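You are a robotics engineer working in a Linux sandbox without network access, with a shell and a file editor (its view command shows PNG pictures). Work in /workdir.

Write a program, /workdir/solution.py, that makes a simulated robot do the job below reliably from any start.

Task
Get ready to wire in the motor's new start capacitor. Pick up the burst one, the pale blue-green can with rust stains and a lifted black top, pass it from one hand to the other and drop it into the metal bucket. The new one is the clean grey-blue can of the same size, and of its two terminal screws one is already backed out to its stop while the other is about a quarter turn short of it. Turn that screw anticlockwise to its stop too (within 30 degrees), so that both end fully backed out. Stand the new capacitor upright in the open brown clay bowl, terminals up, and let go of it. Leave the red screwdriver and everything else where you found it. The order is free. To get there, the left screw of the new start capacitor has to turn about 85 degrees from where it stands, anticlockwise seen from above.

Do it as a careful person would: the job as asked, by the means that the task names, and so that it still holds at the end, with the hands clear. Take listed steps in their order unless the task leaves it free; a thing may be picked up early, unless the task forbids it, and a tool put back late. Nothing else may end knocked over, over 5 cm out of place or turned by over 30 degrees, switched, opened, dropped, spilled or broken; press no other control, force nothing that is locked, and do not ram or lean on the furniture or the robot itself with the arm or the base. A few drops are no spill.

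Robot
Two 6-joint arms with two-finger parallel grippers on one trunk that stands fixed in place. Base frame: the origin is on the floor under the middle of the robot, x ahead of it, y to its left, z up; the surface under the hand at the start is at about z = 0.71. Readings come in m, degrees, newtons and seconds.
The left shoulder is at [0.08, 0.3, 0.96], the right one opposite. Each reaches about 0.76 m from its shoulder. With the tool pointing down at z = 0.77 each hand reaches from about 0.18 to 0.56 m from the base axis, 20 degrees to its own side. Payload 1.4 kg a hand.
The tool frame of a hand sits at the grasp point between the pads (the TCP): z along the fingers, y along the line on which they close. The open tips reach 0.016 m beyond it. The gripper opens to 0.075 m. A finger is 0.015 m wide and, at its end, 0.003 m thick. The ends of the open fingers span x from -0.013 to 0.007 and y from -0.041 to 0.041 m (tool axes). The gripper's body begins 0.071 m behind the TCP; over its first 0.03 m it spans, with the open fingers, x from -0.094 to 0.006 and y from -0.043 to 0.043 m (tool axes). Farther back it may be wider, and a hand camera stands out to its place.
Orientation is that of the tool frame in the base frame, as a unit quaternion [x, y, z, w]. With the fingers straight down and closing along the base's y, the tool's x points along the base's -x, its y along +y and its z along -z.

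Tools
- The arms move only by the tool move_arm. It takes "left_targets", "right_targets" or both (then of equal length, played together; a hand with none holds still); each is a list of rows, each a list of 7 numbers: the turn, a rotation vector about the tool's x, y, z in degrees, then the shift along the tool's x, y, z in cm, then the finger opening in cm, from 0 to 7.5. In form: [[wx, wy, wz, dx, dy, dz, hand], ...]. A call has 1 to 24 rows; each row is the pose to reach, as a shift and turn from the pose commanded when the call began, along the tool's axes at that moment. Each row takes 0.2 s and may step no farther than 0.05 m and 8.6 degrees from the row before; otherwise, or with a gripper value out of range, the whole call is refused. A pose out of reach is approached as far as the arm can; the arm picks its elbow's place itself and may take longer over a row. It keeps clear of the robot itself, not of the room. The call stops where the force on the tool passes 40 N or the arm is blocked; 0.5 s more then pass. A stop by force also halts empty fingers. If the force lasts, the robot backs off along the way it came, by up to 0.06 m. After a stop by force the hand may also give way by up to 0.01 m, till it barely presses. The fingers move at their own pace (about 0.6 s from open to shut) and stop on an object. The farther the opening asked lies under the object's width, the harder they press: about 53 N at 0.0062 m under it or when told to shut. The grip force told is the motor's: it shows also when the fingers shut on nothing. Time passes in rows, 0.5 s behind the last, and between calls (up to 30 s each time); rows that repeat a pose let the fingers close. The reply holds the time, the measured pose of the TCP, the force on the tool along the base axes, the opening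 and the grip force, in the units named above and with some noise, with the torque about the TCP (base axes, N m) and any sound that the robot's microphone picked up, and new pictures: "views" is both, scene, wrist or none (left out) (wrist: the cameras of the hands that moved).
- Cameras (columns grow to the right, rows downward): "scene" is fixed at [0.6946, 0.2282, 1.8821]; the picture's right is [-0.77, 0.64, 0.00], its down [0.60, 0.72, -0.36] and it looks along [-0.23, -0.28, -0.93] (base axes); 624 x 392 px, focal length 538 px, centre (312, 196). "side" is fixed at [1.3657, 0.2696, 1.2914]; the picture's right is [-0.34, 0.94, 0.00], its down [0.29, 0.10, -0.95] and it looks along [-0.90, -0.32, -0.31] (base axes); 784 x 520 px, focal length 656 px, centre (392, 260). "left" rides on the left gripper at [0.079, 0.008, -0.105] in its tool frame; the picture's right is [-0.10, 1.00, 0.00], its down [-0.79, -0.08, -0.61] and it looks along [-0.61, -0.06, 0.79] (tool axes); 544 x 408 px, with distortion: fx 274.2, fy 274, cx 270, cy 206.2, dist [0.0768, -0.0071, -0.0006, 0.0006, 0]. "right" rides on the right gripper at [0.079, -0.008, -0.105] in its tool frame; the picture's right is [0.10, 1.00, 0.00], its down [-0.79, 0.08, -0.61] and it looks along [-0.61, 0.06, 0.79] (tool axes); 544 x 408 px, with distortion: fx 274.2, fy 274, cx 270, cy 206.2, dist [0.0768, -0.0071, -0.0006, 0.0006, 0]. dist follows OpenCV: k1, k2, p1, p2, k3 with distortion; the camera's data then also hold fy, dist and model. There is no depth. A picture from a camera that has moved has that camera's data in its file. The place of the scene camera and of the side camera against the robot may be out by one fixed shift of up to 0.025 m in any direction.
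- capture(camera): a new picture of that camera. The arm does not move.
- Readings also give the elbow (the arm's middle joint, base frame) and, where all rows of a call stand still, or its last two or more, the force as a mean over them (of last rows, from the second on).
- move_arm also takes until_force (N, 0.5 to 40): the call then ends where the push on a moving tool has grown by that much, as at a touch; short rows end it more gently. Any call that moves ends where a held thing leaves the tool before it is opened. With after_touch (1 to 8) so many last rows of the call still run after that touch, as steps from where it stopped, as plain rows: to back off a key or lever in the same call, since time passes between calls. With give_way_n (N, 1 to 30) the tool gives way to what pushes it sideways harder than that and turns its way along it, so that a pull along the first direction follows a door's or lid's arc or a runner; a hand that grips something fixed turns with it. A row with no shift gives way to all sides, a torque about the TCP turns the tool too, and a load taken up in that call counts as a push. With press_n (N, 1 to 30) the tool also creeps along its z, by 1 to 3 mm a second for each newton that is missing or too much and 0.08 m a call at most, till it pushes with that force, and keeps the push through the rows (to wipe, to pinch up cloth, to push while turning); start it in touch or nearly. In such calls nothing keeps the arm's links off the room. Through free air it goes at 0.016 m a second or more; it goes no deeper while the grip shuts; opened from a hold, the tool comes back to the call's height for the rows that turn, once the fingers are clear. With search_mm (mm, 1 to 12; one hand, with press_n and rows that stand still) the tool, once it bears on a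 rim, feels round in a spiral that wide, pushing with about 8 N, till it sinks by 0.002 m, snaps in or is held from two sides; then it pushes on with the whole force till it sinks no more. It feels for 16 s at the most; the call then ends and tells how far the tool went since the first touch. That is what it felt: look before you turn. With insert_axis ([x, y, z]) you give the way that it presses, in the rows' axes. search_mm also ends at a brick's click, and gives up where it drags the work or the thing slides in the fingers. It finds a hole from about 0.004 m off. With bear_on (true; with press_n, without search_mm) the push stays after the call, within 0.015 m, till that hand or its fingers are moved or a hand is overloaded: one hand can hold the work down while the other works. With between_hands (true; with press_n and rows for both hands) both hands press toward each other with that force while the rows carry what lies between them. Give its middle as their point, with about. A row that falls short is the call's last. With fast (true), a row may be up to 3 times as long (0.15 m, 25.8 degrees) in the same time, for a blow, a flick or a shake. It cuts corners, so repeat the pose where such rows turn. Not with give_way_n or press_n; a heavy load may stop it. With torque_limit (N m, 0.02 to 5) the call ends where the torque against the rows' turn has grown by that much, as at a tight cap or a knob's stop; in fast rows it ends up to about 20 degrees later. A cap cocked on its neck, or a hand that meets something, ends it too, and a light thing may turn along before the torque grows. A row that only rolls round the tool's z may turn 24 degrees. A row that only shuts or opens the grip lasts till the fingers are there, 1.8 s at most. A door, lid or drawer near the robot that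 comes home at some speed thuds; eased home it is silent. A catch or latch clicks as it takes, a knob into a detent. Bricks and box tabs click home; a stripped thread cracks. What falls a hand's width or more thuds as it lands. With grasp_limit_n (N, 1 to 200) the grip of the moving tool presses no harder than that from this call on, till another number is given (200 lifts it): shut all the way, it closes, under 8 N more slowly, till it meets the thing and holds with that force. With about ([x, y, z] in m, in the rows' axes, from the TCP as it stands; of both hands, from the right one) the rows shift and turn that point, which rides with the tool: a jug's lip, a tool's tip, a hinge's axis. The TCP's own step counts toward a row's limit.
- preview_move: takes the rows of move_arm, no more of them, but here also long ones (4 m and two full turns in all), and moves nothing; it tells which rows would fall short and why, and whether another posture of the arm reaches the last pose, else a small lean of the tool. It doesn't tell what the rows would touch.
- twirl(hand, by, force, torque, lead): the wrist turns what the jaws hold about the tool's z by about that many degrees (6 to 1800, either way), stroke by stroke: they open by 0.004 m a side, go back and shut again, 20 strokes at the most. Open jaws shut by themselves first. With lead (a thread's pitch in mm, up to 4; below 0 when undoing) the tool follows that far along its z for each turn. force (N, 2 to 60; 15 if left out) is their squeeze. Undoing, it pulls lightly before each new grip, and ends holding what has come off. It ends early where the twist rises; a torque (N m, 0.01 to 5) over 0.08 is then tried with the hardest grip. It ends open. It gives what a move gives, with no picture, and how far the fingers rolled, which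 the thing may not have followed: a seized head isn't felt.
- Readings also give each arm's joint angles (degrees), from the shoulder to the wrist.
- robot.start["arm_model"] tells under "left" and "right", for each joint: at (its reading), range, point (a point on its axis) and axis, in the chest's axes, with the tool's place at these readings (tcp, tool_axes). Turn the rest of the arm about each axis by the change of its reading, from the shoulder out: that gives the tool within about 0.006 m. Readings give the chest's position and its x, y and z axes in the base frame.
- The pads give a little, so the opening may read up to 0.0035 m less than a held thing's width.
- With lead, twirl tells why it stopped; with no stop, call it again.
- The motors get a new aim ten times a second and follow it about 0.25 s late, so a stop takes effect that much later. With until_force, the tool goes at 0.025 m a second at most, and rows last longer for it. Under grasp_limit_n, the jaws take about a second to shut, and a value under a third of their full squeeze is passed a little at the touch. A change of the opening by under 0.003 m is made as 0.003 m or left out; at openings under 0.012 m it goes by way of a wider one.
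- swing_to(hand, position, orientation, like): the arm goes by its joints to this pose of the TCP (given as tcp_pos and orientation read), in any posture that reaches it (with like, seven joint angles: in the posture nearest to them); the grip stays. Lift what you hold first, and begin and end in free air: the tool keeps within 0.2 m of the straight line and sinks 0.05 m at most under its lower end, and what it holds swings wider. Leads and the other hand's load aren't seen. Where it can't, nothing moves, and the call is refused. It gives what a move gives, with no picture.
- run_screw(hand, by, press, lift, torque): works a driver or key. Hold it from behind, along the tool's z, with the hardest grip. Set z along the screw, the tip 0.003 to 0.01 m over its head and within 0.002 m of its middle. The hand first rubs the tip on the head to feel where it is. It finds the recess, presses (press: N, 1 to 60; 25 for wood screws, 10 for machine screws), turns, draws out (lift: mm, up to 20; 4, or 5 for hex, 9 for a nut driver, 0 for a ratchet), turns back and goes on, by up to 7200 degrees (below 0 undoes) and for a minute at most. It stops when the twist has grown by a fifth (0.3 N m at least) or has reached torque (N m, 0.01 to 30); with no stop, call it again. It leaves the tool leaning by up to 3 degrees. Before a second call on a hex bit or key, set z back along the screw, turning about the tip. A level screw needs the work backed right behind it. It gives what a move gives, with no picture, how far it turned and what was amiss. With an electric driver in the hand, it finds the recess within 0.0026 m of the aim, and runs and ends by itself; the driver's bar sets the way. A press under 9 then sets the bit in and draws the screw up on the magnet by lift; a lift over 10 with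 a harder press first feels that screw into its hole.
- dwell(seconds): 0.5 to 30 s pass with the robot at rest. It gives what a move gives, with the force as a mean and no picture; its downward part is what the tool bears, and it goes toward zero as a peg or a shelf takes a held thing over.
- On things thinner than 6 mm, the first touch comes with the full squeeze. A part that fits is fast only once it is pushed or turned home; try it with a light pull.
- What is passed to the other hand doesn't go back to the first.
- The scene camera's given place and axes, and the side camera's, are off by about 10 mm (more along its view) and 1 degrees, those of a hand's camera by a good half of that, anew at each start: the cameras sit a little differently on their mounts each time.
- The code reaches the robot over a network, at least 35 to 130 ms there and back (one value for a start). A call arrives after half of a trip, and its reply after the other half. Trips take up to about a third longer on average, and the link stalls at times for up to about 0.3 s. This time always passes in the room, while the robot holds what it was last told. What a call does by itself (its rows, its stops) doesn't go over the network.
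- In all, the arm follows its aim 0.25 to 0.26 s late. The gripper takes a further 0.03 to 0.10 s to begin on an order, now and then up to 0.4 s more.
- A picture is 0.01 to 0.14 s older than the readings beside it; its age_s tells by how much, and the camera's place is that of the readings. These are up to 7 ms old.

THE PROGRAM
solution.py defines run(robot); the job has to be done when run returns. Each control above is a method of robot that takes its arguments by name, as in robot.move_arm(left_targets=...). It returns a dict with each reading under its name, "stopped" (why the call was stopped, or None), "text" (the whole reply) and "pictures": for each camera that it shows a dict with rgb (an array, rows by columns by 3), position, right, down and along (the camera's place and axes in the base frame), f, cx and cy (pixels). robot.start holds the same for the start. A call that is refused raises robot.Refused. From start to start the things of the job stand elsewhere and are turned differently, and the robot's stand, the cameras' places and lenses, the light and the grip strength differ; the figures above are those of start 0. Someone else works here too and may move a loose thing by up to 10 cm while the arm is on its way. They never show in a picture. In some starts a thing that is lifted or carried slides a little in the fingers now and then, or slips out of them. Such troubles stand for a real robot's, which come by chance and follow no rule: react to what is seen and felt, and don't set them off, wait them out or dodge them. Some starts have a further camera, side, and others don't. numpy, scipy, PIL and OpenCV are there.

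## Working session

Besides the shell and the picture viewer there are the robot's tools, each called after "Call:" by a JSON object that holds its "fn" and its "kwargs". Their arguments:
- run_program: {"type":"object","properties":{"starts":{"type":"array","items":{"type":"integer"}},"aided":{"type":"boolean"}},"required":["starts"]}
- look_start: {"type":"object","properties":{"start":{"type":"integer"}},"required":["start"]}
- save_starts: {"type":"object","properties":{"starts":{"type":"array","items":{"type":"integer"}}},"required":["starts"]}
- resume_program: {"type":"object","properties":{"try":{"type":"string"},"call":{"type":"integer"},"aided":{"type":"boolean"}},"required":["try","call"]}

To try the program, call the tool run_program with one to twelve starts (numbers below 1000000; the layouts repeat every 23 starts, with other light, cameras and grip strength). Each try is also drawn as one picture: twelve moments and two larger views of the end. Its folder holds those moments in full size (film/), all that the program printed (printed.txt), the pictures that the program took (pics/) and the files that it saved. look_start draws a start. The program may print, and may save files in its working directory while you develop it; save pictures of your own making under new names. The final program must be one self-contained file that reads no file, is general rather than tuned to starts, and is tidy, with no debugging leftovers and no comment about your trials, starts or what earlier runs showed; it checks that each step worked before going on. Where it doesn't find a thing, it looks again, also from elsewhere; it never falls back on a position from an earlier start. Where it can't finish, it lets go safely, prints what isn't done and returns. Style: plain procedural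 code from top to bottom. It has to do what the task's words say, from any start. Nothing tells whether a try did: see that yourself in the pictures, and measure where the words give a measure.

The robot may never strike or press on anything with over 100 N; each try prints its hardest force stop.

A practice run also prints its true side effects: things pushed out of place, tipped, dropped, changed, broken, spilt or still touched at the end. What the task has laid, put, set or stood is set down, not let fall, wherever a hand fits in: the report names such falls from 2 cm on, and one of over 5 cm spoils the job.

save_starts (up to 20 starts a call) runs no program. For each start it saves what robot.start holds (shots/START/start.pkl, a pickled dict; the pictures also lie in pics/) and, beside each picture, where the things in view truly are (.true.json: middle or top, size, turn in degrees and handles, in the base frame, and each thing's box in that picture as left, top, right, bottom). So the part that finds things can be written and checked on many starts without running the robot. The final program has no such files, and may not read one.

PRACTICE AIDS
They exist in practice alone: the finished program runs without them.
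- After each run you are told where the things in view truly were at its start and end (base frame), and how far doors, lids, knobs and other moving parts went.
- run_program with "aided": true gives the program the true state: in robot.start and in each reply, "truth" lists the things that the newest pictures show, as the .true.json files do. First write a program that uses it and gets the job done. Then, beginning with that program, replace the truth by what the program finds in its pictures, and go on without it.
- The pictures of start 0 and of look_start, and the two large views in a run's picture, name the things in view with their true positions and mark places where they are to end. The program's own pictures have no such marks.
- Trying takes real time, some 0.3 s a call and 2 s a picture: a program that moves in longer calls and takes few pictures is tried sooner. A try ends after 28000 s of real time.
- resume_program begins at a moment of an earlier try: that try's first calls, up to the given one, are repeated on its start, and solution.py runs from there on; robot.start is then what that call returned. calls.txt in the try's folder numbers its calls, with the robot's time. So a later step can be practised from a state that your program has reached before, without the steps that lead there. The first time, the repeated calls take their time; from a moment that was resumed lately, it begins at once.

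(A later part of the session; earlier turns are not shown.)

```bash
cd /workdir; cat dev/src/b.py
```

```text
# ---------------------------------------------------------------- cameras

def camera_pose(picture):
    return frame(picture["position"], [picture["right"], picture["down"], picture["along"]])


def project(cam, points):
    local = apply(inv(cam["pose"]), points)
    x, y = np.moveaxis(np.clip(local[..., :2] / np.maximum(local[..., 2:], 1e-3), -2, 2), -1, 0)
    k1, k2, p1, p2, k3 = cam["distortion"]
    r = x * x + y * y
    gain = 1 + r * (k1 + r * (k2 + r * k3))
    return cam["centre"] + cam["focal"] * np.stack(
        [x * gain + 2 * p1 * x * y + p2 * (r + 2 * x * x),
         y * gain + 2 * p2 * x * y + p1 * (r + 2 * y * y)], -1)


def sample(image, pixels):
    pixels = pixels.astype(np.float32)
    return cv2.remap(image, pixels[..., 0], pixels[..., 1], cv2.INTER_LINEAR, borderValue=0)


def visible(cam, pixels):
    return sample(cam["clear"], pixels) > 0.99


def cover(cam, points, margin, value=0):
    """Mark the part of the picture that these points span as hidden."""
    hull = cv2.convexHull(project(cam, points).round().astype(np.int32))
    cv2.fillConvexPoly(cam["clear"], hull, value)
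    cv2.polylines(cam["clear"], [hull], True, value, 2 * int(margin) + 1)


def view(job, name):
    """A new picture with its corrected camera, and the robot's own parts marked as hidden."""
    picture = job["robot"].capture(camera=name)["pictures"][name]
    rgb = np.asarray(picture["rgb"], np.float32)
    cam = {"pose": camera_pose(picture), "rgb": rgb, "log": np.log(rgb + 12),
           "clear": np.ones(rgb.shape[:2], np.float32),
           "focal": np.array([picture["f"], picture.get("fy", picture["f"])]),
           "centre": np.array([picture["cx"], picture["cy"]]),
           "distortion": picture.get("dist", np.zeros(5))}
    if name in HANDS:
        tool = cam["tool"] = cam["pose"] @ inv(job["mount"][name])
        cam["pose"] = shifted(tool[:3, :3] @ job["offset"][name]) @ cam["pose"]
        for finger in both_sides(FINGER, opening_of(job, name)):
            cover(cam, apply(tool, finger), 4)
        cam["clear"][int(project(cam, apply(tool, np.array([0.006, 0, -0.06])))[1]):] = 0
        return cam
    cam["pose"] = shifted(job["offset"][name]) @ cam["pose"]
    scale = cam["focal"][0] / (place(cam["pose"])[2] - 1.0)
    for hand in HANDS:
        tool, links, _ = forward(job["arm"][hand], joint_angles(job, hand))
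        for k in range(1, 5):
            cover(cam, links[k:k + 2], 0.05 * scale)
        for part in (both_sides(FINGER, opening_of(job, hand)), both_sides(PALM)):
            cover(cam, apply(tool, part.reshape(-1, 3)), 0.008 * scale)
        if job["held"][hand] is not None:
            cover(cam, apply(tool @ job["held"][hand], can_points(8)), 0.005 * scale)
    return cam


def find_fingertip(shade, pixel, span):
    """The topmost point of the dark finger within span of this pixel."""
    zoom = 4
    x, y = np.maximum(np.round(pixel).astype(int) - span, 0)
    window = cv2.resize(shade[y:y + 2 * span + 24, x:x + 2 * span], None, fx=zoom, fy=zoom,
                        interpolation=cv2.INTER_CUBIC)
    dark = window <= (1 + np.percentile(window, 3)) / 2
    _, parts, sizes, _ = cv2.connectedComponentsWithStats(dark.astype(np.uint8))
    rows, columns = np.nonzero(parts == sizes[1:, cv2.CC_STAT_AREA].argmax() + 1)
    top = rows < rows.min() + 2 * zoom
    return np.array([x, y]) + (np.array([columns[top].mean(), rows[top].mean()]) + 0.5) / zoom - 0.5


def calibrate(job, hand):
    """Find where the hand's camera really sits, from the fingertips at two openings."""
    for spot in BARE_SPOTS[hand]:
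        tool = pointing(spot, heading(outwards(job, hand, spot)), 0)
        if not reachable(job, hand, [tool]):
            continue
        travel(job, hand, tool)
        shots = []
        for opening in (OPEN, 0.016):
            tips = both_sides(FINGERTIP, set_grip(job, hand, opening))
            cam = view(job, hand)
            shots.append((cam, apply(cam["tool"], tips), cam["rgb"].mean(2) + 5))
        set_grip(job, hand, OPEN)
        found, shift = [], 0
        for (cam, tips, grey), (_, _, other), span in zip(shots, shots[::-1], (45, 16)):
            change = grey / other / np.median((grey / other)[:140])
            shade = np.minimum(np.maximum(change, grey / np.median(grey[100:150])), 1)
            found.append([find_fingertip(shade, pixel + shift, span) for pixel in project(cam, tips)])
            shift = np.mean(found[-1] - project(cam, tips), 0)

        def miss(x):
            return np.ravel([project(dict(cam, pose=shifted(cam["tool"][:3, :3] @ x[:3] / 1000)
                                          @ cam["pose"] @ turned(UP * x[3])), tips) - pixels
                             for (cam, tips, _), pixels in zip(shots, found)])

        fit = least_squares(miss, np.zeros(4))
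        trace("calibrate", hand, fit.x, fit.fun)
        if np.abs(fit.fun).max() < 1.2 and norm(fit.x[:3]) < 35:
            job["offset"][hand] = job["offset"][hand] + fit.x[:3] / 1000
            return
    raise RuntimeError(f"the {hand} camera can't make out its fingertips")


# ---------------------------------------------------------------- fitting shapes to pictures

def vertex(before, at, after):
    """Where the parabola through three samples peaks, from the middle one."""
    return np.clip(0.5 * (before - after) / np.minimum(before - 2 * at + after, -1e-6), -1, 1)


def normals(pixels):
    along = unit(np.roll(pixels, -1, 0) - np.roll(pixels, 1, 0))
    return np.c_[along[:, 1], -along[:, 0]]


def find_edges(cam, pixels, across, span, blue, contrast):
    """The best edge within span pixels across each point: its place, if found, if in sight.

    An edge scores by how much bluer its inside is and by its plain contrast, with these weights.
    """
    steps = np.arange(-span - 2, span + 2.1, 0.5)
    lines = pixels[:, None] + steps[:, None] * across[:, None]
    along = across[:, None, ::-1] * [1, -1]
    colours = sum(sample(cam["log"], lines + k * along) for k in (-1.5, -0.5, 0.5, 1.5)) / 4
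    colours = (colours[:, :-2] + colours[:, 1:-1] + colours[:, 2:]) / 3
    change = colours[:, :-4] - colours[:, 4:]
    clear = visible(cam, lines)
    score = blue * (change[..., 2] - change[..., 0]) + contrast * np.minimum(norm(change, axis=2), 1)
    score *= clear[:, :-6] & clear[:, 6:]
    best = (score * np.exp(-0.2 * (steps[3:-3] / span) ** 2)).argmax(1).clip(1, score.shape[1] - 2)
    before, at, after = (score[np.arange(len(best)), best + k] for k in (-1, 0, 1))
    offset = steps[best + 3] + 0.5 * vertex(before, at, after)
    in_sight = clear[:, np.abs(steps) < 2.6].all(1)
    return pixels + offset[:, None] * across, in_sight & (at > 0.04), in_sight


def adjust(cam, pose, points, pixels, across, slack):
    """Move the pose so that its points fall on the pixels, measured along across."""
    def moved(x):
        return shifted(x[:3] / 100) @ pose @ turned(x[3:] * 6)

    def miss(x):
        return ((project(cam, apply(moved(x), points)) - pixels) * across).sum(1)

    x = np.zeros(6)
    rates = np.array([miss(probe / 100) - miss(x) for probe in np.eye(6)]).T * 100
    for _ in range(8):
        off = miss(x)
        weighted = rates.T / (slack ** 2 + off ** 2)
        x -= np.linalg.solve(weighted @ rates + np.eye(6), weighted @ off + x)
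    return moved(x), np.abs(miss(x))


def can_outline(cam, can):
    """Points of the can that lie on its outline, their pixels and the outward directions."""
    points = can_points(72)
    local = apply(inv(cam["pose"]) @ can, points)
    flat = local[:, :2] / np.maximum(local[:, 2:], 1e-3)
    hull = cv2.convexHull(flat.astype(np.float32), returnPoints=False)[:, 0]
    corners = points[np.r_[hull, hull[0]]]
    way = np.r_[0, np.cumsum(norm(np.diff(corners, axis=0), axis=1))]
    even = np.linspace(0, way[-1], 120, endpoint=False)
    points = np.stack([np.interp(even, way, corners[:, k]) for k in range(3)], 1)
    pixels = project(cam, apply(can, points))
    return points, pixels, normals(pixels)


def fit_outline(cam, can, spans):
    """Fit the can to its outline. Gives its pose and the share of the outline that agrees."""
    for span in spans:
        points, pixels, across = can_outline(cam, can)
        edges, found, in_sight = find_edges(cam, pixels, across, span, 1, 0.12 if span < 8 else 0)
        if found.sum() < 20:
            return can, 0
        can, miss = adjust(cam, can, points[found], edges[found], across[found], max(span / 4, 0.7))
    return can, (miss < 1.2).sum() / max(in_sight.sum(), 50)


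def best_fit(cam, can):
    """Fit the outline from close by and from afar, and give the best fit."""
    fits = [fit_outline(cam, can, (6, 3, 2))]
    if fits[0][1] < 0.9:
        fits += [fit_outline(cam, can @ shifted([x, 0, 0]), (20, 12, 6, 3, 2)) for x in (0, -0.014, 0.014)]
    return max(fits, key=lambda fit: fit[1])


def fit_rim(cam, pose, radii):
    """Fit a rim's two edges. Gives its pose and the share of them that agrees."""
    points = np.concatenate([circle(radius, 60) for radius in radii])
    for span in (3, 3, 2, 2):
        pixels = project(cam, apply(pose, points))
        across = np.r_[normals(pixels[:60]), normals(pixels[60:])]
        edges, found, in_sight = find_edges(cam, pixels, across, span, 0, 0.6)
        if found.sum() < 30:
            return pose, 0
        pose, miss = adjust(cam, pose, points[found], edges[found], across[found], 0.7)
    return pose, (miss < 0.8).sum() / max(in_sight.sum(), 80)


def label_ink():
    """The whole label, unrolled: rows run round the can, columns along it."""
    packed = np.frombuffer(zlib.decompress(base64.b85decode(LABEL)), np.uint8)
    block = ((packed[:, None] >> np.array([6, 4, 2, 0])) & 3).reshape(96, 76).astype(np.float32)
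    first, second, upper = (np.pad(block / 3, ((0, 0), (k, 78 - k))) for k in (0, 1, 78))
    return cv2.GaussianBlur((first + second) / 2 + upper, (0, 0), 0.7)


def label_point(row, column):
    angle, x = np.broadcast_arrays((row - 47.5) * LABEL_ARC, LABEL_START + LABEL_CELL * column)
    return np.stack([x, CAN_RADIUS * np.sin(angle), CAN_RADIUS * np.cos(angle)], -1)


def unroll(cam, can, rows, columns):
    """The ink seen on the can's side, over the label and so many cells beyond; where it's seen."""
    points = label_point(np.arange(-rows, 96 + rows)[:, None], np.arange(-columns, 154 + columns))
    pixels = project(cam, apply(can, points))
    eye = place(inv(can) @ cam["pose"])
    facing = (unit(points * [0, 1, 1]) * unit(eye - points)).sum(-1)
    seen = (facing > 0.3) & visible(cam, pixels) & (np.abs(points[..., 0] + 0.0035) < 0.042)
    grey = sample(cam["rgb"], pixels)[..., 1]
    paper = cv2.morphologyEx(cv2.blur(grey, (2, 2)), cv2.MORPH_CLOSE, np.ones((1, 23)))
    return np.clip(1 - grey / (cv2.blur(paper, (15, 1)) + 5), 0, 1) * seen, seen


def match_label(cam, can, label):
    """Look for the label all round the can. Gives the best likeness and the pose that it means."""
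    rows, columns = 157, 24
    ink, seen = unroll(cam, can, rows, columns)
    ink, label = cv2.GaussianBlur(ink, (0, 0), 1.3) * seen, cv2.GaussianBlur(label, (0, 0), 1.3)
    seen, ones = seen.astype(np.float32), np.ones_like(label)

    def sums(a, b):
        return cv2.matchTemplate(a, b, cv2.TM_CCORR)

    count, a, b = sums(seen, ones) + 1, sums(ink, ones), sums(seen, label)
    spread = (sums(ink * ink, ones) - a * a / count) * (sums(seen, label * label) - b * b / count)
    likeness = (sums(ink, label) - a * b / count) / np.sqrt(np.maximum(spread, 1))
    likeness *= np.sqrt(np.clip(count / 4000, 0, 1))
    row, column = np.unravel_index(likeness.argmax(), likeness.shape)
    return likeness[row, column], (can @ shifted([(column - columns) * LABEL_CELL, 0, 0])
                                   @ turned([np.degrees((rows - row) * LABEL_ARC), 0, 0]))


def label_marks(cam, can, label, span):
    """Points of the label and the pixels where the print round them is found."""
    ink, seen = unroll(cam, can, span, span)
    points, found, size = [], [], 24
    for row, column in itertools.product(range(0, 73, 12), range(0, 131, 13)):
        patch = label[row:row + size, column:column + size]
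        if patch.std() < 0.06 or seen[row + span:, column + span:][:size, :size].mean() < 0.99:
            continue
        window = ink[row:row + size + 2 * span, column:column + size + 2 * span]
        score = cv2.matchTemplate(window, patch, cv2.TM_CCOEFF_NORMED)
        i, j = np.unravel_index(score.argmax(), score.shape)
        if score[i, j] > 0.55 and 0 < i < 2 * span and 0 < j < 2 * span:
            middle = np.array([row, column]) + (size - 1) / 2
            off = [i + vertex(*score[i - 1:i + 2, j]), j + vertex(*score[i, j - 1:j + 2])]
            points.append(label_point(*middle))
            found.append(label_point(*(middle + off - span)))
    return np.reshape(points, (-1, 3)), project(cam, apply(can, np.reshape(found, (-1, 3))))


def read_label(cam, can):
    """The new can's exact pose from its label, either way round, or None if it doesn't show."""
    label = label_ink()
    likeness, can = max((match_label(cam, can @ turned(UP * flip), label) for flip in (0, 180)),
                        key=lambda match: match[0])
    if likeness < 0.55:
        trace("label unlike", likeness)
        return None
    for span in (6, 4, 3):
        marks, pixels = label_marks(cam, can, label, span)
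        if len(marks) < 12:
            trace("label few marks", likeness, len(marks))
            return None
        points, outline, across = can_outline(cam, can)
        edges, found, _ = find_edges(cam, outline, across, 3, 1, 0.12)
        can, miss = adjust(cam, can, np.r_[marks, marks, points[found]],
                           np.r_[pixels, pixels, edges[found]],
                           np.r_[np.repeat(np.eye(2), len(marks), 0), 0.3 * across[found]], 0.3)
    trace("label", likeness, len(marks), np.median(miss[:2 * len(marks)]))
    return can if np.median(miss[:2 * len(marks)]) < 0.2 else None


def without_label(cam, can):
    """The can's pose with its label turned away.

    The end with the terminals is the uneven one, and print at one edge shows the way to the label.
    """
    eye = place(cam["pose"]) - place(can)
    can = frame_along(place(can), can[:3, 0] * np.sign(can[:3, 0] @ eye), eye)
    end = np.array([circle(radius, 16)[:, ::-1] + [x, 0, 0]
                    for radius in (0.004, 0.008, 0.012) for x in (0.05, 0.054, 0.058)])
    pixels = project(cam, apply(can, end))
    greys = sample(cam["log"], pixels).mean(2)[visible(cam, pixels)]
    trace("end", len(greys), np.ptp(np.percentile(greys, (5, 90))) if len(greys) else 0)
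    if len(greys) < 50 or np.ptp(np.percentile(greys, (5, 90))) < 0.55:
        can = can @ turned(UP * 180)
    inked = (unroll(cam, can, 16, 0)[0] > 0.15).sum(1)
    trace("inked", inked[:64].sum(), inked[64:].sum())
    return can @ turned([120 if inked[:64].sum() > inked[64:].sum() + 25 else -120, 0, 0])


def slot_angle(cam, can):
    """How far the left screw's slot is from lying along the can, and how clearly it shows."""
    angles = np.arange(-90, 90, 5)
    strip = np.stack(np.meshgrid(np.linspace(-0.0024, 0.0024, 9), np.arange(-8, 9) * 0.0003, [0]),
                     -1)[:, :, 0]
    depths = []
    for angle in angles:
        points = apply(can @ shifted(LEFT_SCREW) @ turned(UP * angle), strip)
        grey = sample(cam["log"], project(cam, points)).mean(2)
        depths.append(np.percentile((grey[:-8] + grey[8:]) / 2 - grey[4:-4], 30, axis=1).max())
    return angles[np.argmax(depths)], max(depths)


# ---------------------------------------------------------------- finding things

def from_above(cam, height):
    pixels = project(cam, np.dstack([GRID, np.full(GRID.shape[:2], height)]))
    return sample(cam["log"], pixels), visible(cam, pixels)


def filtered(image, kernel):
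    return cv2.filter2D(image.astype(np.float32), -1, kernel.astype(np.float32),
                        borderType=cv2.BORDER_CONSTANT)


def bench_colour(cam):
    colours, seen = from_above(cam, TABLE)
    near = seen & (GRID[..., 0] > 0.28) & (GRID[..., 0] < 0.8) & (np.abs(GRID[..., 1]) < 0.4)
    colours = colours[near & (colours.max(2) < GLARE)]
    if len(colours) < 50:
        return np.median(cam["log"], (0, 1))
    return np.median(colours[colours[:, 1] >= np.median(colours[:, 1])], 0)


def find_rim(cam, name, near, lift=0.0):
    """The best circle of the rim's size: how much of it is an edge, and its pose."""
    height, radii = RIMS[name]
    colours, seen = from_above(cam, height + lift)
    seen = cv2.erode(seen.astype(np.float32), np.ones((4, 4)))
    gx, gy = np.gradient(cv2.GaussianBlur(colours, (0, 0), 0.6), axis=(0, 1))
    weight = seen / ((gx * gx + gy * gy).sum(2) + 0.004)
    cells = int(radii[1] / CELL) + 3
    x, y = np.mgrid[-cells:cells + 1, -cells:cells + 1] * CELL
    ring = sum(np.exp(-0.5 * ((np.hypot(x, y) - radius) / 0.003) ** 2) for radius in radii)
    ring, twice = ring / ring.sum(), 2 * np.arctan2(y, x)
    score = (filtered((gx * gx - gy * gy).sum(2) * weight, ring * np.cos(twice))
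             + filtered(2 * (gx * gy).sum(2) * weight, ring * np.sin(twice)))
    score /= np.maximum(filtered(seen, ring), 0.85 if near is None else 0.6)
    if near is not None:
        score *= norm(GRID - place(near)[:2], axis=2) < 0.125
    i, j = np.array(np.unravel_index(score[1:-1, 1:-1].argmax(), np.subtract(score.shape, 2))) + 1
    off = CELL * np.array([vertex(*score[i - 1:i + 2, j]), vertex(*score[i, j - 1:j + 2])])
    return score[i, j], shifted(np.r_[GRID[i, j] + off, height + lift])


def blue_patches(cam, count):
    """The poses of lying cans that would best explain the bluish patches on the bench."""
    colours, seen = from_above(cam, TABLE + 0.032)
    colours = colours - bench_colour(cam)
    blue = (np.clip(colours[..., 2] - colours[..., 0], 0, 0.35)
            * np.clip((colours[..., 1] + 0.9) / 0.4, 0, 1) * seen)
    x, y = np.mgrid[-22:23, -22:23] * CELL
    yaws, scores = np.arange(0, 180, 15), []
    for yaw in np.radians(yaws):
        u, v = np.abs([x * np.cos(yaw) + y * np.sin(yaw), y * np.cos(yaw) - x * np.sin(yaw)])
        inner = (u < 0.046) & (v < 0.022)
        outer = (u < 0.075) & (v < 0.046) & ((u > 0.058) | (v > 0.03))
        scores.append(filtered(blue, inner / inner.sum() - outer / outer.sum()))
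    best, yaw, cans = np.max(scores, 0) * (GRID[..., 0] < 0.86), yaws[np.argmax(scores, 0)], []
    while len(cans) < count and best.max() > 0.05:
        cell = np.unravel_index(best.argmax(), best.shape)
        cans.append(shifted(np.r_[GRID[cell], TABLE + CAN_RADIUS]) @ turned(UP * yaw[cell]))
        best[norm(GRID - GRID[cell], axis=2) < 0.045] = 0
    return cans


def can_tint(cam, can):
    """How much bluer and how much greener than the bench the can is."""
    facing = frame_along(place(can), can[:3, 0], place(cam["pose"]) - place(can))
    spots = np.stack(np.meshgrid(np.linspace(-0.04, 0.04, 17), np.linspace(-0.015, 0.015, 7), [0.02]),
                     -1)[:, :, 0]
    pixels = project(cam, apply(facing, spots))
    colours = sample(cam["log"], pixels)[visible(cam, pixels)]
    colours = colours[colours.max(1) < GLARE] - bench_colour(cam)
    if len(colours) < 10:
        return 0.0, 0.0
    blue, green = colours @ [-1, 0, 1], colours @ [-0.5, 1, -0.5]
    paint = blue >= np.median(blue)
    return np.median(blue[paint]), np.median(green[paint])


def upright(position):
    return frame_along(np.r_[position[:2], TABLE + CAN_HALF], UP, [-1, 0, 0])


def identify(job, cam, name, can):
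    """The full pose of this fitted can if it is the named one, else None."""
    blue, green = can_tint(cam, can)
    labelled = read_label(cam, can)
    trace("identify", name, blue, green, labelled is not None)
    if labelled is not None:
        return labelled if name == "new" else None
    looks_burst = green > 0.025 and not job["binned"]
    return without_label(cam, can) if blue > 0.08 and looks_burst == (name == "burst") else None


def measure_can(job, hand, name, guess):
    """The named can's pose as the hand's camera sees it, at the guess or round about, or None."""
    cam = view(job, hand)
    if "bowl" in job["seen"]:
        hide_bowl_wall(cam, job["seen"]["bowl"])
    patches = blue_patches(cam, 3)
    fits = [best_fit(cam, start) for start in [guess] + patches + [upright(place(p)) for p in patches]]
    fits = [(can, share, norm(place(can) - place(guess))) for can, share in fits]
    for can, share, away in sorted(fits, key=lambda fit: 3 * fit[2] - fit[1]):
        if share > 0.6 and away < 0.25 and -0.01 < place(can)[2] - TABLE < 0.11:
            trace("outline", name, place(guess), place(can), share)
            can = identify(job, cam, name, can)
            if can is not None:
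                return can
    return None


def hide_bowl_wall(cam, bowl):
    """Mark the bowl's near wall as hiding what is behind it."""
    clear, (inner, outer) = cam["clear"].copy(), RIMS["bowl"][1]
    if apply(inv(cam["pose"]), place(bowl))[2] > 0.1:
        wall = np.r_[circle(outer, 24), circle(0.045, 24) - UP * (RIMS["bowl"][0] - TABLE)]
        cover(cam, apply(bowl, wall), 0)
        cover(cam, apply(bowl, circle(inner - 0.004, 24)), 0, value=1)
        cam["clear"] *= clear


def measure_held(job, hand):
    """Bring up to date how the can sits between the fingers."""
    if not holds_can(job, hand):
        raise RuntimeError(f"the {hand} hand doesn't hold the can")
    cam = view(job, hand)
    held = job["held"][hand]
    starts = [cam["tool"] @ turned([0, pivot, 0]) @ held for pivot in (0, 12, -12)]
    for start, spans in itertools.product(starts, ((6, 3, 2), (24, 12, 6, 3, 2))):
        can, share = fit_outline(cam, start, spans)
        labelled = read_label(cam, can) if job["holding"] == "new" else None
        now = inv(cam["tool"]) @ (can if labelled is None else labelled)
        between_pads = abs(place(now)[1]) < 0.005 and abs(now[1, 0]) < 0.12
        trace("held", hand, share, place(now), now[:3, 0], place(held), held[:3, 0])
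        if between_pads and now[:3, 0] @ held[:3, 0] > 0.5 and (share > 0.6 or labelled is not None):
            job["held"][hand] = now
            return


def measure_offered(job, guess, side):
    """The pose of the can in the right hand as the left hand's camera sees it, or None.

    The errors of both arms add up here, so the search is wide.
    """
    cam = view(job, "left")
    shifts = itertools.product((0, -0.018, 0.018, -0.036, 0.036), repeat=2)
    fits = [fit_outline(cam, shifted(cam["pose"][:3, :2] @ shift) @ guess, (20, 12, 6, 3, 2))
            for shift in shifts]
    can = max(fits, key=lambda fit: fit[1] - 2 * norm(place(fit[0]) - place(guess)))[0]
    can = frame_along(place(can), can[:3, 0], guess[:3, 2])
    for finger in both_sides(FINGER, 2 * CAN_RADIUS):
        cover(cam, apply(can @ inv(side), finger), 0)
    can, share = best_fit(cam, can)
    trace("taking", place(can), can[:3, 0], place(guess), share)
    if share < 0.5 or norm(place(can) - place(guess)) > 0.06 or can[:3, 0] @ guess[:3, 0] < 0.9:
        return None
    return frame_along(place(can), can[:3, 0], guess[:3, 2])


def rim_edges(cam, name, rim):
    """How the colours change outwards across a rim, and where that is in sight."""
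    inner, outer = RIMS[name][1]
    rings = np.array([circle(radius, 120) for radius in np.arange(inner - 0.01, outer + 0.006, 0.002)])
    pixels = project(cam, apply(rim, rings))
    colours, seen = sample(cam["log"], pixels), visible(cam, pixels)
    return np.clip(colours[2:] - colours[:-2], -0.4, 0.4), seen[2:] & seen[:-2]


def sight_rim(job, name, near):
    """Look for the bowl or the bucket with the scene camera. Tells whether it showed clearly."""
    cam = view(job, "scene")
    score, rim = find_rim(cam, name, near)
    trace("sight", name, score, place(rim))
    if score > 0.43:
        job["seen"][name], job["edges"][name] = rim, rim_edges(cam, name, rim)
    return score > 0.43


def still_there(job, name):
    """Whether as much of the bowl or the bucket as the arm leaves in sight looks as it did."""
    before, seen_before = job["edges"][name]
    now, seen = rim_edges(view(job, "scene"), name, job["seen"][name])
    seen &= seen_before
    trace("still", name, seen.mean(), unit(before[seen].ravel()) @ unit(now[seen].ravel()))
    return seen.mean() < 0.05 or unit(before[seen].ravel()) @ unit(now[seen].ravel()) > 0.7


def survey_rim(job, name):
    """Find the bowl or the bucket near where it was; else move the arms aside and look all over."""
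    if name not in job["seen"] or not sight_rim(job, name, job["seen"][name]):
        for hand in HANDS:
            park(job, hand)
        if not any(sight_rim(job, name, near) for near in (job["seen"].get(name), None)):
            raise RuntimeError(f"the {name} can't be seen")
    return job["seen"][name]


def survey_cans(job, name):
    """Where the scene camera sees cans lying, the most like the named one first."""
    cam = view(job, "scene")
    if "bucket" in job["seen"]:
        cover(cam, apply(job["seen"]["bucket"], np.r_[circle(0.145, 24), circle(0.1, 24) - UP * 0.26]), 1)
    ranked = []
    for can in blue_patches(cam, 6):
        share, (blue, green) = fit_outline(cam, can, (3, 2, 2))[1], can_tint(cam, can)
        trace("patch", place(can), share, blue, green)
        if share > 0.7 and blue > 0.12:
            ranked.append((share - 15 * abs(green - (0.036 if name == "burst" else 0.005)), can))
    return [can for _, can in sorted(ranked, key=lambda entry: -entry[0])]
```

```bash
cd /workdir; cat dev/src/c.py
```

```text
def look_at_can(job, name, guess):
    """Hold the right hand's camera over the guess, and give the named can's pose or None."""
    yaw = heading(outwards(job, "right", place(guess)))
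    poses = (backed(pointing(place(guess), yaw, pitch), distance)
             for distance in (0.12, 0.2) for pitch in (15, 30, 45, 60))
    pose = first_reachable(job, "right", poses)
    if pose is None:
        return None
    travel(job, "right", pose)
    return measure_can(job, "right", name, guess)


def find_can(job, name):
    """Look for the can where it last was, then from the scene camera, then all over the bench."""
    def guesses():
        if name in job["seen"]:
            yield job["seen"][name]
            job["seen"].pop(name)
        park(job, "right")
        yield from survey_cans(job, name)[:3]
        for x, y in itertools.product((0.37, 0.52, 0.67), (-0.38, -0.2, -0.02, 0.16)):
            yield shifted([x, y, TABLE + CAN_RADIUS])

    for guess in guesses():
        can = look_at_can(job, name, guess)
        if can is not None and norm(place(can) - place(guess)) > 0.03:
            can = look_at_can(job, name, can)
        if can is not None:
            job["seen"] = {other: pose for other, pose in job["seen"].items()
                           if other in RIMS or norm(place(pose) - place(can)) > 0.04}
            job["seen"][name] = settled(can)
            trace("found", name, place(can), can[:3, 0], can[:3, 2])
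            return job["seen"][name]
    raise RuntimeError(f"the {name} can isn't to be found")


def measure_bowl(job):
    """Find the bowl with the right hand's camera, and put the scene camera right by it."""
    before = survey_rim(job, "bowl")
    yaw = heading(outwards(job, "right", place(before)))
    poses = (backed(pointing(place(before), yaw, pitch), distance)
             for distance in (0.14, 0.2, 0.26) for pitch in (35, 45, 55))
    for pose in poses:
        if not reachable(job, "right", [pose]):
            continue
        travel(job, "right", pose)
        cam = view(job, "right")
        rims = (find_rim(cam, "bowl", before, lift)[1] for lift in (0, -0.012, 0.012, -0.024, 0.024))
        rim, share = max((fit_rim(cam, rim, RIMS["bowl"][1]) for rim in rims), key=lambda fit: fit[1])
        trace("bowl", place(rim), rim[:3, 2], share)
        if share > 0.5:
            break
    else:
        raise RuntimeError("the hand's camera can't make out the bowl")
    hand = place(cam["tool"])
    centre = hand + apply(turn_onto(rim[:3, 2], UP), place(rim) - hand)
    park(job, "right")
    if norm(place(survey_rim(job, "bowl")) - place(before)) > 0.008:
        raise RuntimeError("the bowl was moved")
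    trace("bowl centre", centre, centre - place(job["seen"]["bowl"]))
    job["offset"]["scene"] += (centre - place(job["seen"]["bowl"])) * [1, 1, 0]


# ---------------------------------------------------------------- handling cans

def lying(can):
    return abs(can[2, 0]) < 0.25 and place(can)[2] < TABLE + 0.045


def settled(can):
    """A lying can's pose, put level on the bench."""
    if not lying(can):
        return can
    return frame_along(np.r_[place(can)[:2], TABLE + CAN_RADIUS], can[:3, 0] * [1, 1, 0], can[:3, 2])


def facing_hand(job, hand, can):
    """The can's frame, rolled until its z points to where the hand comes from."""
    side = UP if lying(can) else 0.3 * UP - outwards(job, hand, place(can))
    return frame_along(place(can), can[:3, 0], side)


def facing_palm(held):
    """The frame of a can in the tool's, rolled until its z points to the palm."""
    return frame_along(place(held), held[:3, 0], -UP)


def roll_from(reference, can):
    return heading((inv(reference) @ can)[1:3, 1])


def grasp_at(along, pitch, roll=0, flip=0):
    """A tool pose in a can's frame: so far along it, leaning along it by pitch, round it by roll."""
    tool = turned([roll, 0, 0]) @ turned(UP * flip) @ pointing([along, 0, 0], 0, pitch)
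    return backed(tool, 0.002 + 0.0003 * min(abs(roll), 20))


def first_grasp(job, hand, name, grasps):
    """The first of the grasps that brush other things least, with reach to spare if there is one."""
    can = facing_hand(job, hand, job["seen"][name])
    for brush, elbow, grasp in itertools.product((0, 0.008, 0.02), (EASY_ELBOW, BENT_ELBOW), grasps):
        tools = [can @ grasp, backed(can @ grasp, 0.09)]
        if reachable(job, hand, tools, 0.066, elbow, targets=[name], brush=brush):
            return grasp
    return None


def any_grasp(job, hand, name):
    """A grasp round the middle, from the label's side as far as the bench allows."""
    can = job["seen"][name]
    label = np.clip(roll_from(facing_hand(job, hand, can), can), -20, 20) * (name == "new")
    pitches = (10, 25, 40, 55, 70, -10, -25, -40)
    grasps = (grasp_at(along, pitch, roll, flip) @ turned(UP * twist)
              for twist in (0, 20, -20) for along in (0, 0.03, -0.03) for flip in (0, 180)
              for roll in (label, 0, 20, -20) for pitch in pitches)
    return first_grasp(job, hand, name, grasps)


def close_on(job, hand, can):
    """Shut the fingers on the can, which they draw square between them."""
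    set_grip(job, hand, 0)
    if not holds_can(job, hand):
        raise RuntimeError(f"the {hand} hand missed the can")
    held = inv(tool_pose(job, hand)) @ can
    job["held"][hand] = frame_along(place(held) * [1, 0, 1], held[:3, 0] * [1, 0, 1], held[:3, 2])


def pick_up(job, hand, name, grasp):
    """Take the can from where it was last seen, looking at it twice more on the way down."""
    if grasp is None:
        raise RuntimeError(f"the {hand} hand can't get at the {name} can")
    can = job["seen"][name]
    set_grip(job, hand, OPEN if abs(grasp[2, 1]) < 0.1 else 0.066)
    travel(job, hand, backed(facing_hand(job, hand, can) @ grasp, 0.09))
    for distance in (0.045, 0):
        now = measure_can(job, hand, name, can)
        if now is None or norm(place(now) - place(can)) > 0.03 or abs(now[:3, 0] @ can[:3, 0]) < 0.95:
            raise RuntimeError(f"the {name} can isn't where it was")
        can = frame_along(place(now), now[:3, 0] * np.sign(now[:3, 0] @ can[:3, 0]), can[:3, 2])
        reach(job, hand, backed(facing_hand(job, hand, can) @ grasp, distance))
    close_on(job, hand, can)
    job["holding"] = name
    del job["seen"][name]
    rise(job, hand, 0.055)
    measure_held(job, hand)


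def lay_down(job, hand):
    """Lay the held can on a free spot, as nearly label up and pointing ahead as the hand can."""
    name, held = job["holding"], job["held"][hand]
    side = facing_palm(held)
    tilt = np.clip(-roll_from(side, held), -20, 20) * (name == "new")
    tools = (shifted(WORK_SPOT + [0, y, 0]) @ turned(UP * (WORK_YAW + way * yaw))
             @ turned([roll, 0, 0]) @ inv(side)
             for yaw in range(0, 181, 15) for way in (1, -1) for y in (0, 0.09, 0.18)
             for roll in (tilt, tilt / 2, 0))
    tool = next((tool for tool in tools
                 if reachable(job, hand, [tool, lifted(tool, 0.06)], 0.06, load=held)), None)
    if tool is None:
        raise RuntimeError(f"there is no free spot for the {name} can")
    travel(job, hand, lifted(tool, 0.035))
    lower(job, hand, tool)
    let_go(job, hand, 0.062)
    job["seen"][name] = settled(tool_pose(job, hand) @ held)
    follow(job, hand, [backed(job["aim"][hand], 0.07)], 0.015)
    set_grip(job, hand, OPEN)


def arrange(job, name, plan):
    """Lay the can, just found, afresh until plan(job) gives a way to go on with it."""
    for _ in range(8):
        way = plan(job)
        if way is not None:
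            return way
        pick_up(job, "right", name, any_grasp(job, "right", name))
        lay_down(job, "right")
        find_can(job, name)
    raise RuntimeError(f"the {name} can won't lie as it is needed")


# ---------------------------------------------------------------- the burst can

def meeting_for(job, side):
    """Where the can should be for the hands to meet, when the right one holds it like this."""
    for spot, yaw in MEETINGS:
        can = shifted(spot) @ turned(UP * yaw)
        giver, taker = can @ turned([GIVING_ROLL, 0, 0]) @ inv(side), can @ taking_grasp(side)
        if (reachable(job, "right", [giver, backed(giver, 0.08)], targets=["burst"])
                and reachable(job, "left", [taker, backed(taker, 0.11)], targets=["burst"])):
            return can
    return None


def taking_grasp(side):
    """The left hand's grasp, across the right one's and well along the can from it."""
    along = max(place(inv(side))[0] - 0.052, -0.036)
    return turned([TAKING_ROLL, 0, 0]) @ pointing([along, 0, 0], 180, -5)


def passing_grasp(job):
    grasps = (grasp_at(0.028, pitch, 0, flip) for pitch in (10, 18, 25) for flip in (0, 180))
    return first_grasp(job, "right", "burst", grasps)


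def pass_can(job):
    """Pick the burst can up by its far half and hand its near half to the left hand."""
    if job["held"]["right"] is not None:
        lay_down(job, "right")
    find_can(job, "burst")
    pick_up(job, "right", "burst", arrange(job, "burst", passing_grasp))
    held = job["held"]["right"]
    if held[0, 0] > 0:
        held = job["held"]["right"] = held @ turned(UP * 180)
    can = meeting_for(job, facing_palm(held))
    if can is None:
        raise RuntimeError("there is no room for the hands to meet")
    travel(job, "right", can @ turned([GIVING_ROLL, 0, 0]) @ inv(facing_palm(held)))
    travel(job, "left", backed(can @ taking_grasp(facing_palm(held)), 0.11))
    measure_held(job, "right")
    side = facing_palm(job["held"]["right"])
    if place(inv(side))[0] < 0.012:
        raise RuntimeError("the can has slid, so that too little of it is free")
    can = tool_pose(job, "right") @ side
    for distance in (0.07, 0.035, 0):
        can = measure_offered(job, can, side)
        if can is None or not holds_can(job, "right"):
            raise RuntimeError("the left hand doesn't see the can in the right one")
        grasp = frame_along(place(can), can[:3, 0], UP) @ taking_grasp(side)
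        reach(job, "left", backed(grasp, distance), 0.015)
    close_on(job, "left", can)
    let_go(job, "right")
    job["passed"] = True
    follow(job, "right", [backed(job["aim"]["right"], 0.08)], 0.015)
    park(job, "right")


def in_bucket(job):
    """Whether the burst can left the hand over the bucket, and the bench shows only one can."""
    last = job["seen"].get("burst")
    if last is None or norm((place(last) - place(job["seen"]["bucket"]))[:2]) > RIMS["bucket"][1][1]:
        return False
    job["binned"] = len(survey_cans(job, "burst")) < 2
    del job["seen"]["burst"]
    return job["binned"]


def bin_burst_can(job):
    """Get the burst can into the left hand by way of the right one, and drop it into the bucket."""
    if job["passed"] and job["held"]["left"] is None:
        if in_bucket(job):
            return
        find_can(job, "burst")
        park(job, "right")
        grasp = any_grasp(job, "left", "burst")
        if grasp is not None:
            pick_up(job, "left", "burst", grasp)
    if job["held"]["left"] is None:
        survey_rim(job, "bucket")
        pass_can(job)
    measure_held(job, "left")
    mouth = place(survey_rim(job, "bucket"))
    out, held = outwards(job, "left", mouth), job["held"]["left"]
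    tools = (pointing(mouth - short * out + UP * height, heading(out), pitch) @ shifted(-place(held))
             for short in (0, 0.02, 0.04) for height in (0.085, 0.11, 0.14) for pitch in range(15, 91, 15))
    tool = first_reachable(job, "left", tools, held)
    if tool is None:
        raise RuntimeError("the bucket is out of reach")
    travel(job, "left", lifted(tool, 0.015))
    if not still_there(job, "bucket"):
        raise RuntimeError("the bucket isn't where it was")
    if not holds_can(job, "left"):
        raise RuntimeError("the can slipped out on the way to the bucket")
    let_go(job, "left")
    job["seen"]["burst"] = shifted(mouth)
    park(job, "left")
    if not in_bucket(job):
        raise RuntimeError("the burst can is still on the bench")


# ---------------------------------------------------------------- the new can

def on_screw(can, lift=0.0, turn=0.0):
    """The tool pose with the fingertips on either side of the left screw's head."""
    return can @ pointing(LEFT_SCREW + UP * lift, SCREW_YAW + turn, 0) @ shifted(-PINCH)


def screw_in_reach(job):
    can = job["seen"]["new"]
    tools = [on_screw(can, 0.045)] + [on_screw(can, 0.005, turn) for turn in (0, 35, 70, 110)]
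    suits = lying(can) and can[2, 2] > 0.9 and reachable(job, "right", tools, 0.014, targets=["new"])
    return can if suits else None


def track_label(job, can):
    """Read the new can's pose afresh. Gives it with the camera that saw it."""
    cam = view(job, "right")
    now = read_label(cam, can)
    if now is None:
        now = read_label(cam, best_fit(cam, can)[0])
    if now is None or norm(place(now) - place(can)) > 0.025:
        raise RuntimeError("the new can isn't where it was")
    return now, cam


def pinch_screw(job, can):
    """Find the way down by the camera and shut the fingertips on the screw's head.

    Each correction comes down anew from above, so that the joints' friction acts the same way.
    """
    set_grip(job, "right", 0.014)
    travel(job, "right", on_screw(can, 0.045))
    can, cam = track_label(job, can)
    for lift, tolerance in ((0.025, 0.005), (0.008, 0.002), (0, [0.002, 0.002, 0.0009])):
        for _ in range(7):
            miss = inv(cam["tool"]) @ on_screw(can, lift)
            trace("servo", lift, 1000 * place(miss), turn_between(np.eye(4), miss))
            if (np.abs(place(miss)) < tolerance).all():
                break
            aim = job["aim"]["right"] @ miss
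            follow(job, "right", [backed(aim, 0.018)] * 2 + [aim], 0.007, rest=2)
            can, cam = track_label(job, can)
        else:
            raise RuntimeError("the fingertips don't settle over the screw")
    width = set_grip(job, "right", 0, force=30)
    trace("pinch", width)
    if not 0.0045 < width < 0.0075:
        raise RuntimeError("the fingertips missed the screw's head")
    return can


def turn_screw(job):
    """Turn the left screw with the fingertips until it takes the can along, which is its stop."""
    if job["held"]["right"] is not None:
        lay_down(job, "right")
    find_can(job, "new")
    start, cam = track_label(job, pinch_screw(job, arrange(job, "new", screw_in_reach)))
    can, hold = start, inv(start) @ cam["tool"]
    for step in (20, 20, 20, 15, 10, 8, 7, 6, 6):
        pivot = job["aim"]["right"] @ shifted(PINCH)
        follow(job, "right", [pivot @ turned(UP * -angle) @ shifted(-PINCH)
                              for angle in np.linspace(0, step, 6)[1:]], rest=2)
        can, cam = track_label(job, can)
        job["turned"] -= turn_between(hold, inv(can) @ cam["tool"])[2]
        hold, followed = inv(can) @ cam["tool"], turn_between(start, can)[2] > 5
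        trace("turn", job["turned"], turn_between(start, can), opening_of(job, "right"))
        if followed or opening_of(job, "right") < 0.0045:
            break
    set_grip(job, "right", 0.013)
    follow(job, "right", [backed(job["aim"]["right"], 0.05)], 0.008, rest=2)
    can, cam = track_label(job, can)
    job["seen"]["new"] = settled(can)
    set_grip(job, "right", OPEN)
    slot, depth = slot_angle(cam, can)
    trace("slot", slot, depth, job["turned"])
    job["signs of stop"] += int(followed) + int(abs(slot) <= 15 and depth > 0.12)
    if job["signs of stop"] < (2 if job["turned"] > 60 else 4):
        raise RuntimeError("the screw doesn't show yet that it is at its stop")


def clear_of_can(tool):
    return lifted(backed(tool, 0.06), 0.015)


def standing_pose(job, held):
    """The tool pose that stands the held can in the bowl, or None; how far off the middle it is.

    The can may lean a little as it is set down, since it rights itself.
    """
    floor = place(job["seen"]["bowl"]) - UP * BOWL_DEPTH
    out = outwards(job, "right", floor)
    for short, lean, swing in itertools.product((0, 0.005, 0.01, 0.015), (0, 3, -3, 6), (0, 15, -15)):
        can = turned(UP * swing) @ frame_along(np.zeros(3), UP, -out) @ turned([0, lean, 0])
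        tool = shifted(floor - short * out + UP * CAN_HALF) @ can @ inv(facing_palm(held))
        tools = [tool, lifted(tool, 0.11), clear_of_can(tool)]
        if reachable(job, "right", tools, targets=["bowl", "new"]):
            return tool, short + 0.001 * abs(lean)
    return None, np.inf


def standing_grasp(job):
    """A grasp near the top with which the hand can stand the can nearest the bowl's middle."""
    grasps = [backed(grasp_at(0.03, pitch), 0.002) for pitch in (-18, -14, -10)]
    costs = [standing_pose(job, inv(grasp))[1] for grasp in grasps]
    if min(costs) == np.inf:
        raise RuntimeError("the bowl is out of reach")
    order = [k for k in np.argsort(costs, kind="stable") if costs[k] < np.inf]
    return first_grasp(job, "right", "new", [grasps[k] for k in order])


def stands_in_bowl(job):
    can = find_can(job, "new")
    if lying(can):
        return False
    bowl = survey_rim(job, "bowl")
    trace("stands", place(can) - place(bowl), can[:3, 0])
    return norm((place(can) - place(bowl))[:2]) < 0.035 and can[2, 0] > np.cos(np.radians(14))


def over_bowl(job):
    """The pose that stands the can in the bowl, by a new look at how it is held."""
    measure_held(job, "right")
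    tool = standing_pose(job, job["held"]["right"])[0]
    if tool is None:
        lay_down(job, "right")
        raise RuntimeError("the bowl can't be reached with this hold")
    return tool


def stand_new_can(job):
    """Stand the new can in the bowl, terminals up, and see that it stays so."""
    if job["held"]["right"] is not None and job["holding"] != "new":
        lay_down(job, "right")
    if job["held"]["right"] is None:
        find_can(job, "new")
        survey_rim(job, "bowl")
        pick_up(job, "right", "new", arrange(job, "new", standing_grasp))
    survey_rim(job, "bowl")
    travel(job, "right", lifted(over_bowl(job), BOWL_DEPTH + 0.05))
    tool = over_bowl(job)
    follow(job, "right", [corrected(job, "right", lifted(tool, BOWL_DEPTH + 0.02))], 0.01, rest=2)
    if not still_there(job, "bowl"):
        raise RuntimeError("the bowl isn't where it was")
    lower(job, "right", over_bowl(job))
    can = tool_pose(job, "right") @ job["held"]["right"]
    let_go(job, "right")
    job["seen"]["new"] = can
    follow(job, "right", [clear_of_can(job["aim"]["right"])], 0.012, rest=2)
    if not stands_in_bowl(job):
        raise RuntimeError("the new can doesn't stand in the bowl")


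# ---------------------------------------------------------------- the job

def leave_bucket(job):
    """Lift the left hand, which may start in or by the bucket, straight up over the rim's height."""
    aim = job["aim"]["left"]
    if place(aim)[2] < 0.96:
        aim = lifted(aim, 0.96 - place(aim)[2])
        follow(job, "left", [aim, lifted(aim, 0.09) @ turned([0, -25, 0])], 0.02)


def get_ready(job):
    """Lift the hands clear, find everything and put the cameras right."""
    if "bucket" not in job["seen"]:
        leave_bucket(job)
    survey_rim(job, "bucket")
    calibrate(job, "right")
    measure_bowl(job)
    survey_rim(job, "bucket")
    survey_rim(job, "bowl")
    job["seen"].update(zip(("burst", "new"), survey_cans(job, "burst")))
    calibrate(job, "left")
    park(job, "left")


def free_hand(job, hand):
    """Note where a lost can should be, open the fingers and back away from what they are at."""
    if job["held"][hand] is not None:
        x, y, _ = apply(tool_pose(job, hand), place(job["held"][hand]))
        job["seen"][job["holding"]] = shifted([x, y, TABLE + CAN_RADIUS])
        job["held"][hand] = None
    if job["grip"][hand] == 0:
        set_grip(job, hand, min(OPEN, opening_of(job, hand) + 0.007))
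    away = backed(job["aim"][hand], 0.06)
    if place(away)[2] < 0.92 and reachable(job, hand, [away], targets=job["seen"]):
        follow(job, hand, [within_reach(job, hand, away)], 0.015)
    set_grip(job, hand, OPEN)


def succeeds(step, job, *arguments):
    try:
        step(job, *arguments)
    except (RuntimeError, job["robot"].Refused) as mishap:
        print(f"{step.__name__}: {mishap}")
        return False
    return True


def recover(job):
    """After a mishap: keep hold of a can that is still held, and free and park the empty hands."""
    for hand in HANDS:
        if job["held"][hand] is not None and holds_can(job, hand):
            succeeds(measure_held, job, hand)
        else:
            succeeds(free_hand, job, hand)
            succeeds(park, job, hand)


def put_down(job):
    for hand in HANDS:
        if job["held"][hand] is not None:
            lay_down(job, hand)
        park(job, hand)


def attempt(job, step, tries):
    """Do a step, beginning it again after each mishap. Tells whether it got done."""
    for _ in range(tries):
        if succeeds(step, job):
            return True
        recover(job)
    return False


def run(robot):
    start = robot.start
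    job = {"robot": robot, "reply": start, "seen": {}, "edges": {}, "holding": None,
           "passed": False, "binned": False, "turned": 0, "signs of stop": 0,
           "held": dict.fromkeys(HANDS), "grip": dict.fromkeys(HANDS, OPEN),
           "arm": {hand: arm_model(start, hand) for hand in HANDS},
           "offset": {name: np.zeros(3) for name in (*HANDS, "scene")}}
    job["aim"] = {hand: tool_pose(job, hand) for hand in HANDS}
    job["mount"] = {hand: inv(job["aim"][hand]) @ camera_pose(start["pictures"][hand])
                    for hand in HANDS}
    ready = attempt(job, get_ready, 4)
    for step, outcome in ((bin_burst_can, "the burst capacitor is in the bucket"),
                          (turn_screw, "the new capacitor's left screw is backed out"),
                          (stand_new_can, "the new capacitor stands in the bowl")):
        if ready and attempt(job, step, TRIES):
            print("Done:", outcome)
        else:
            print("NOT done:", outcome)
            attempt(job, put_down, 3)
    attempt(job, put_down, 3)
```

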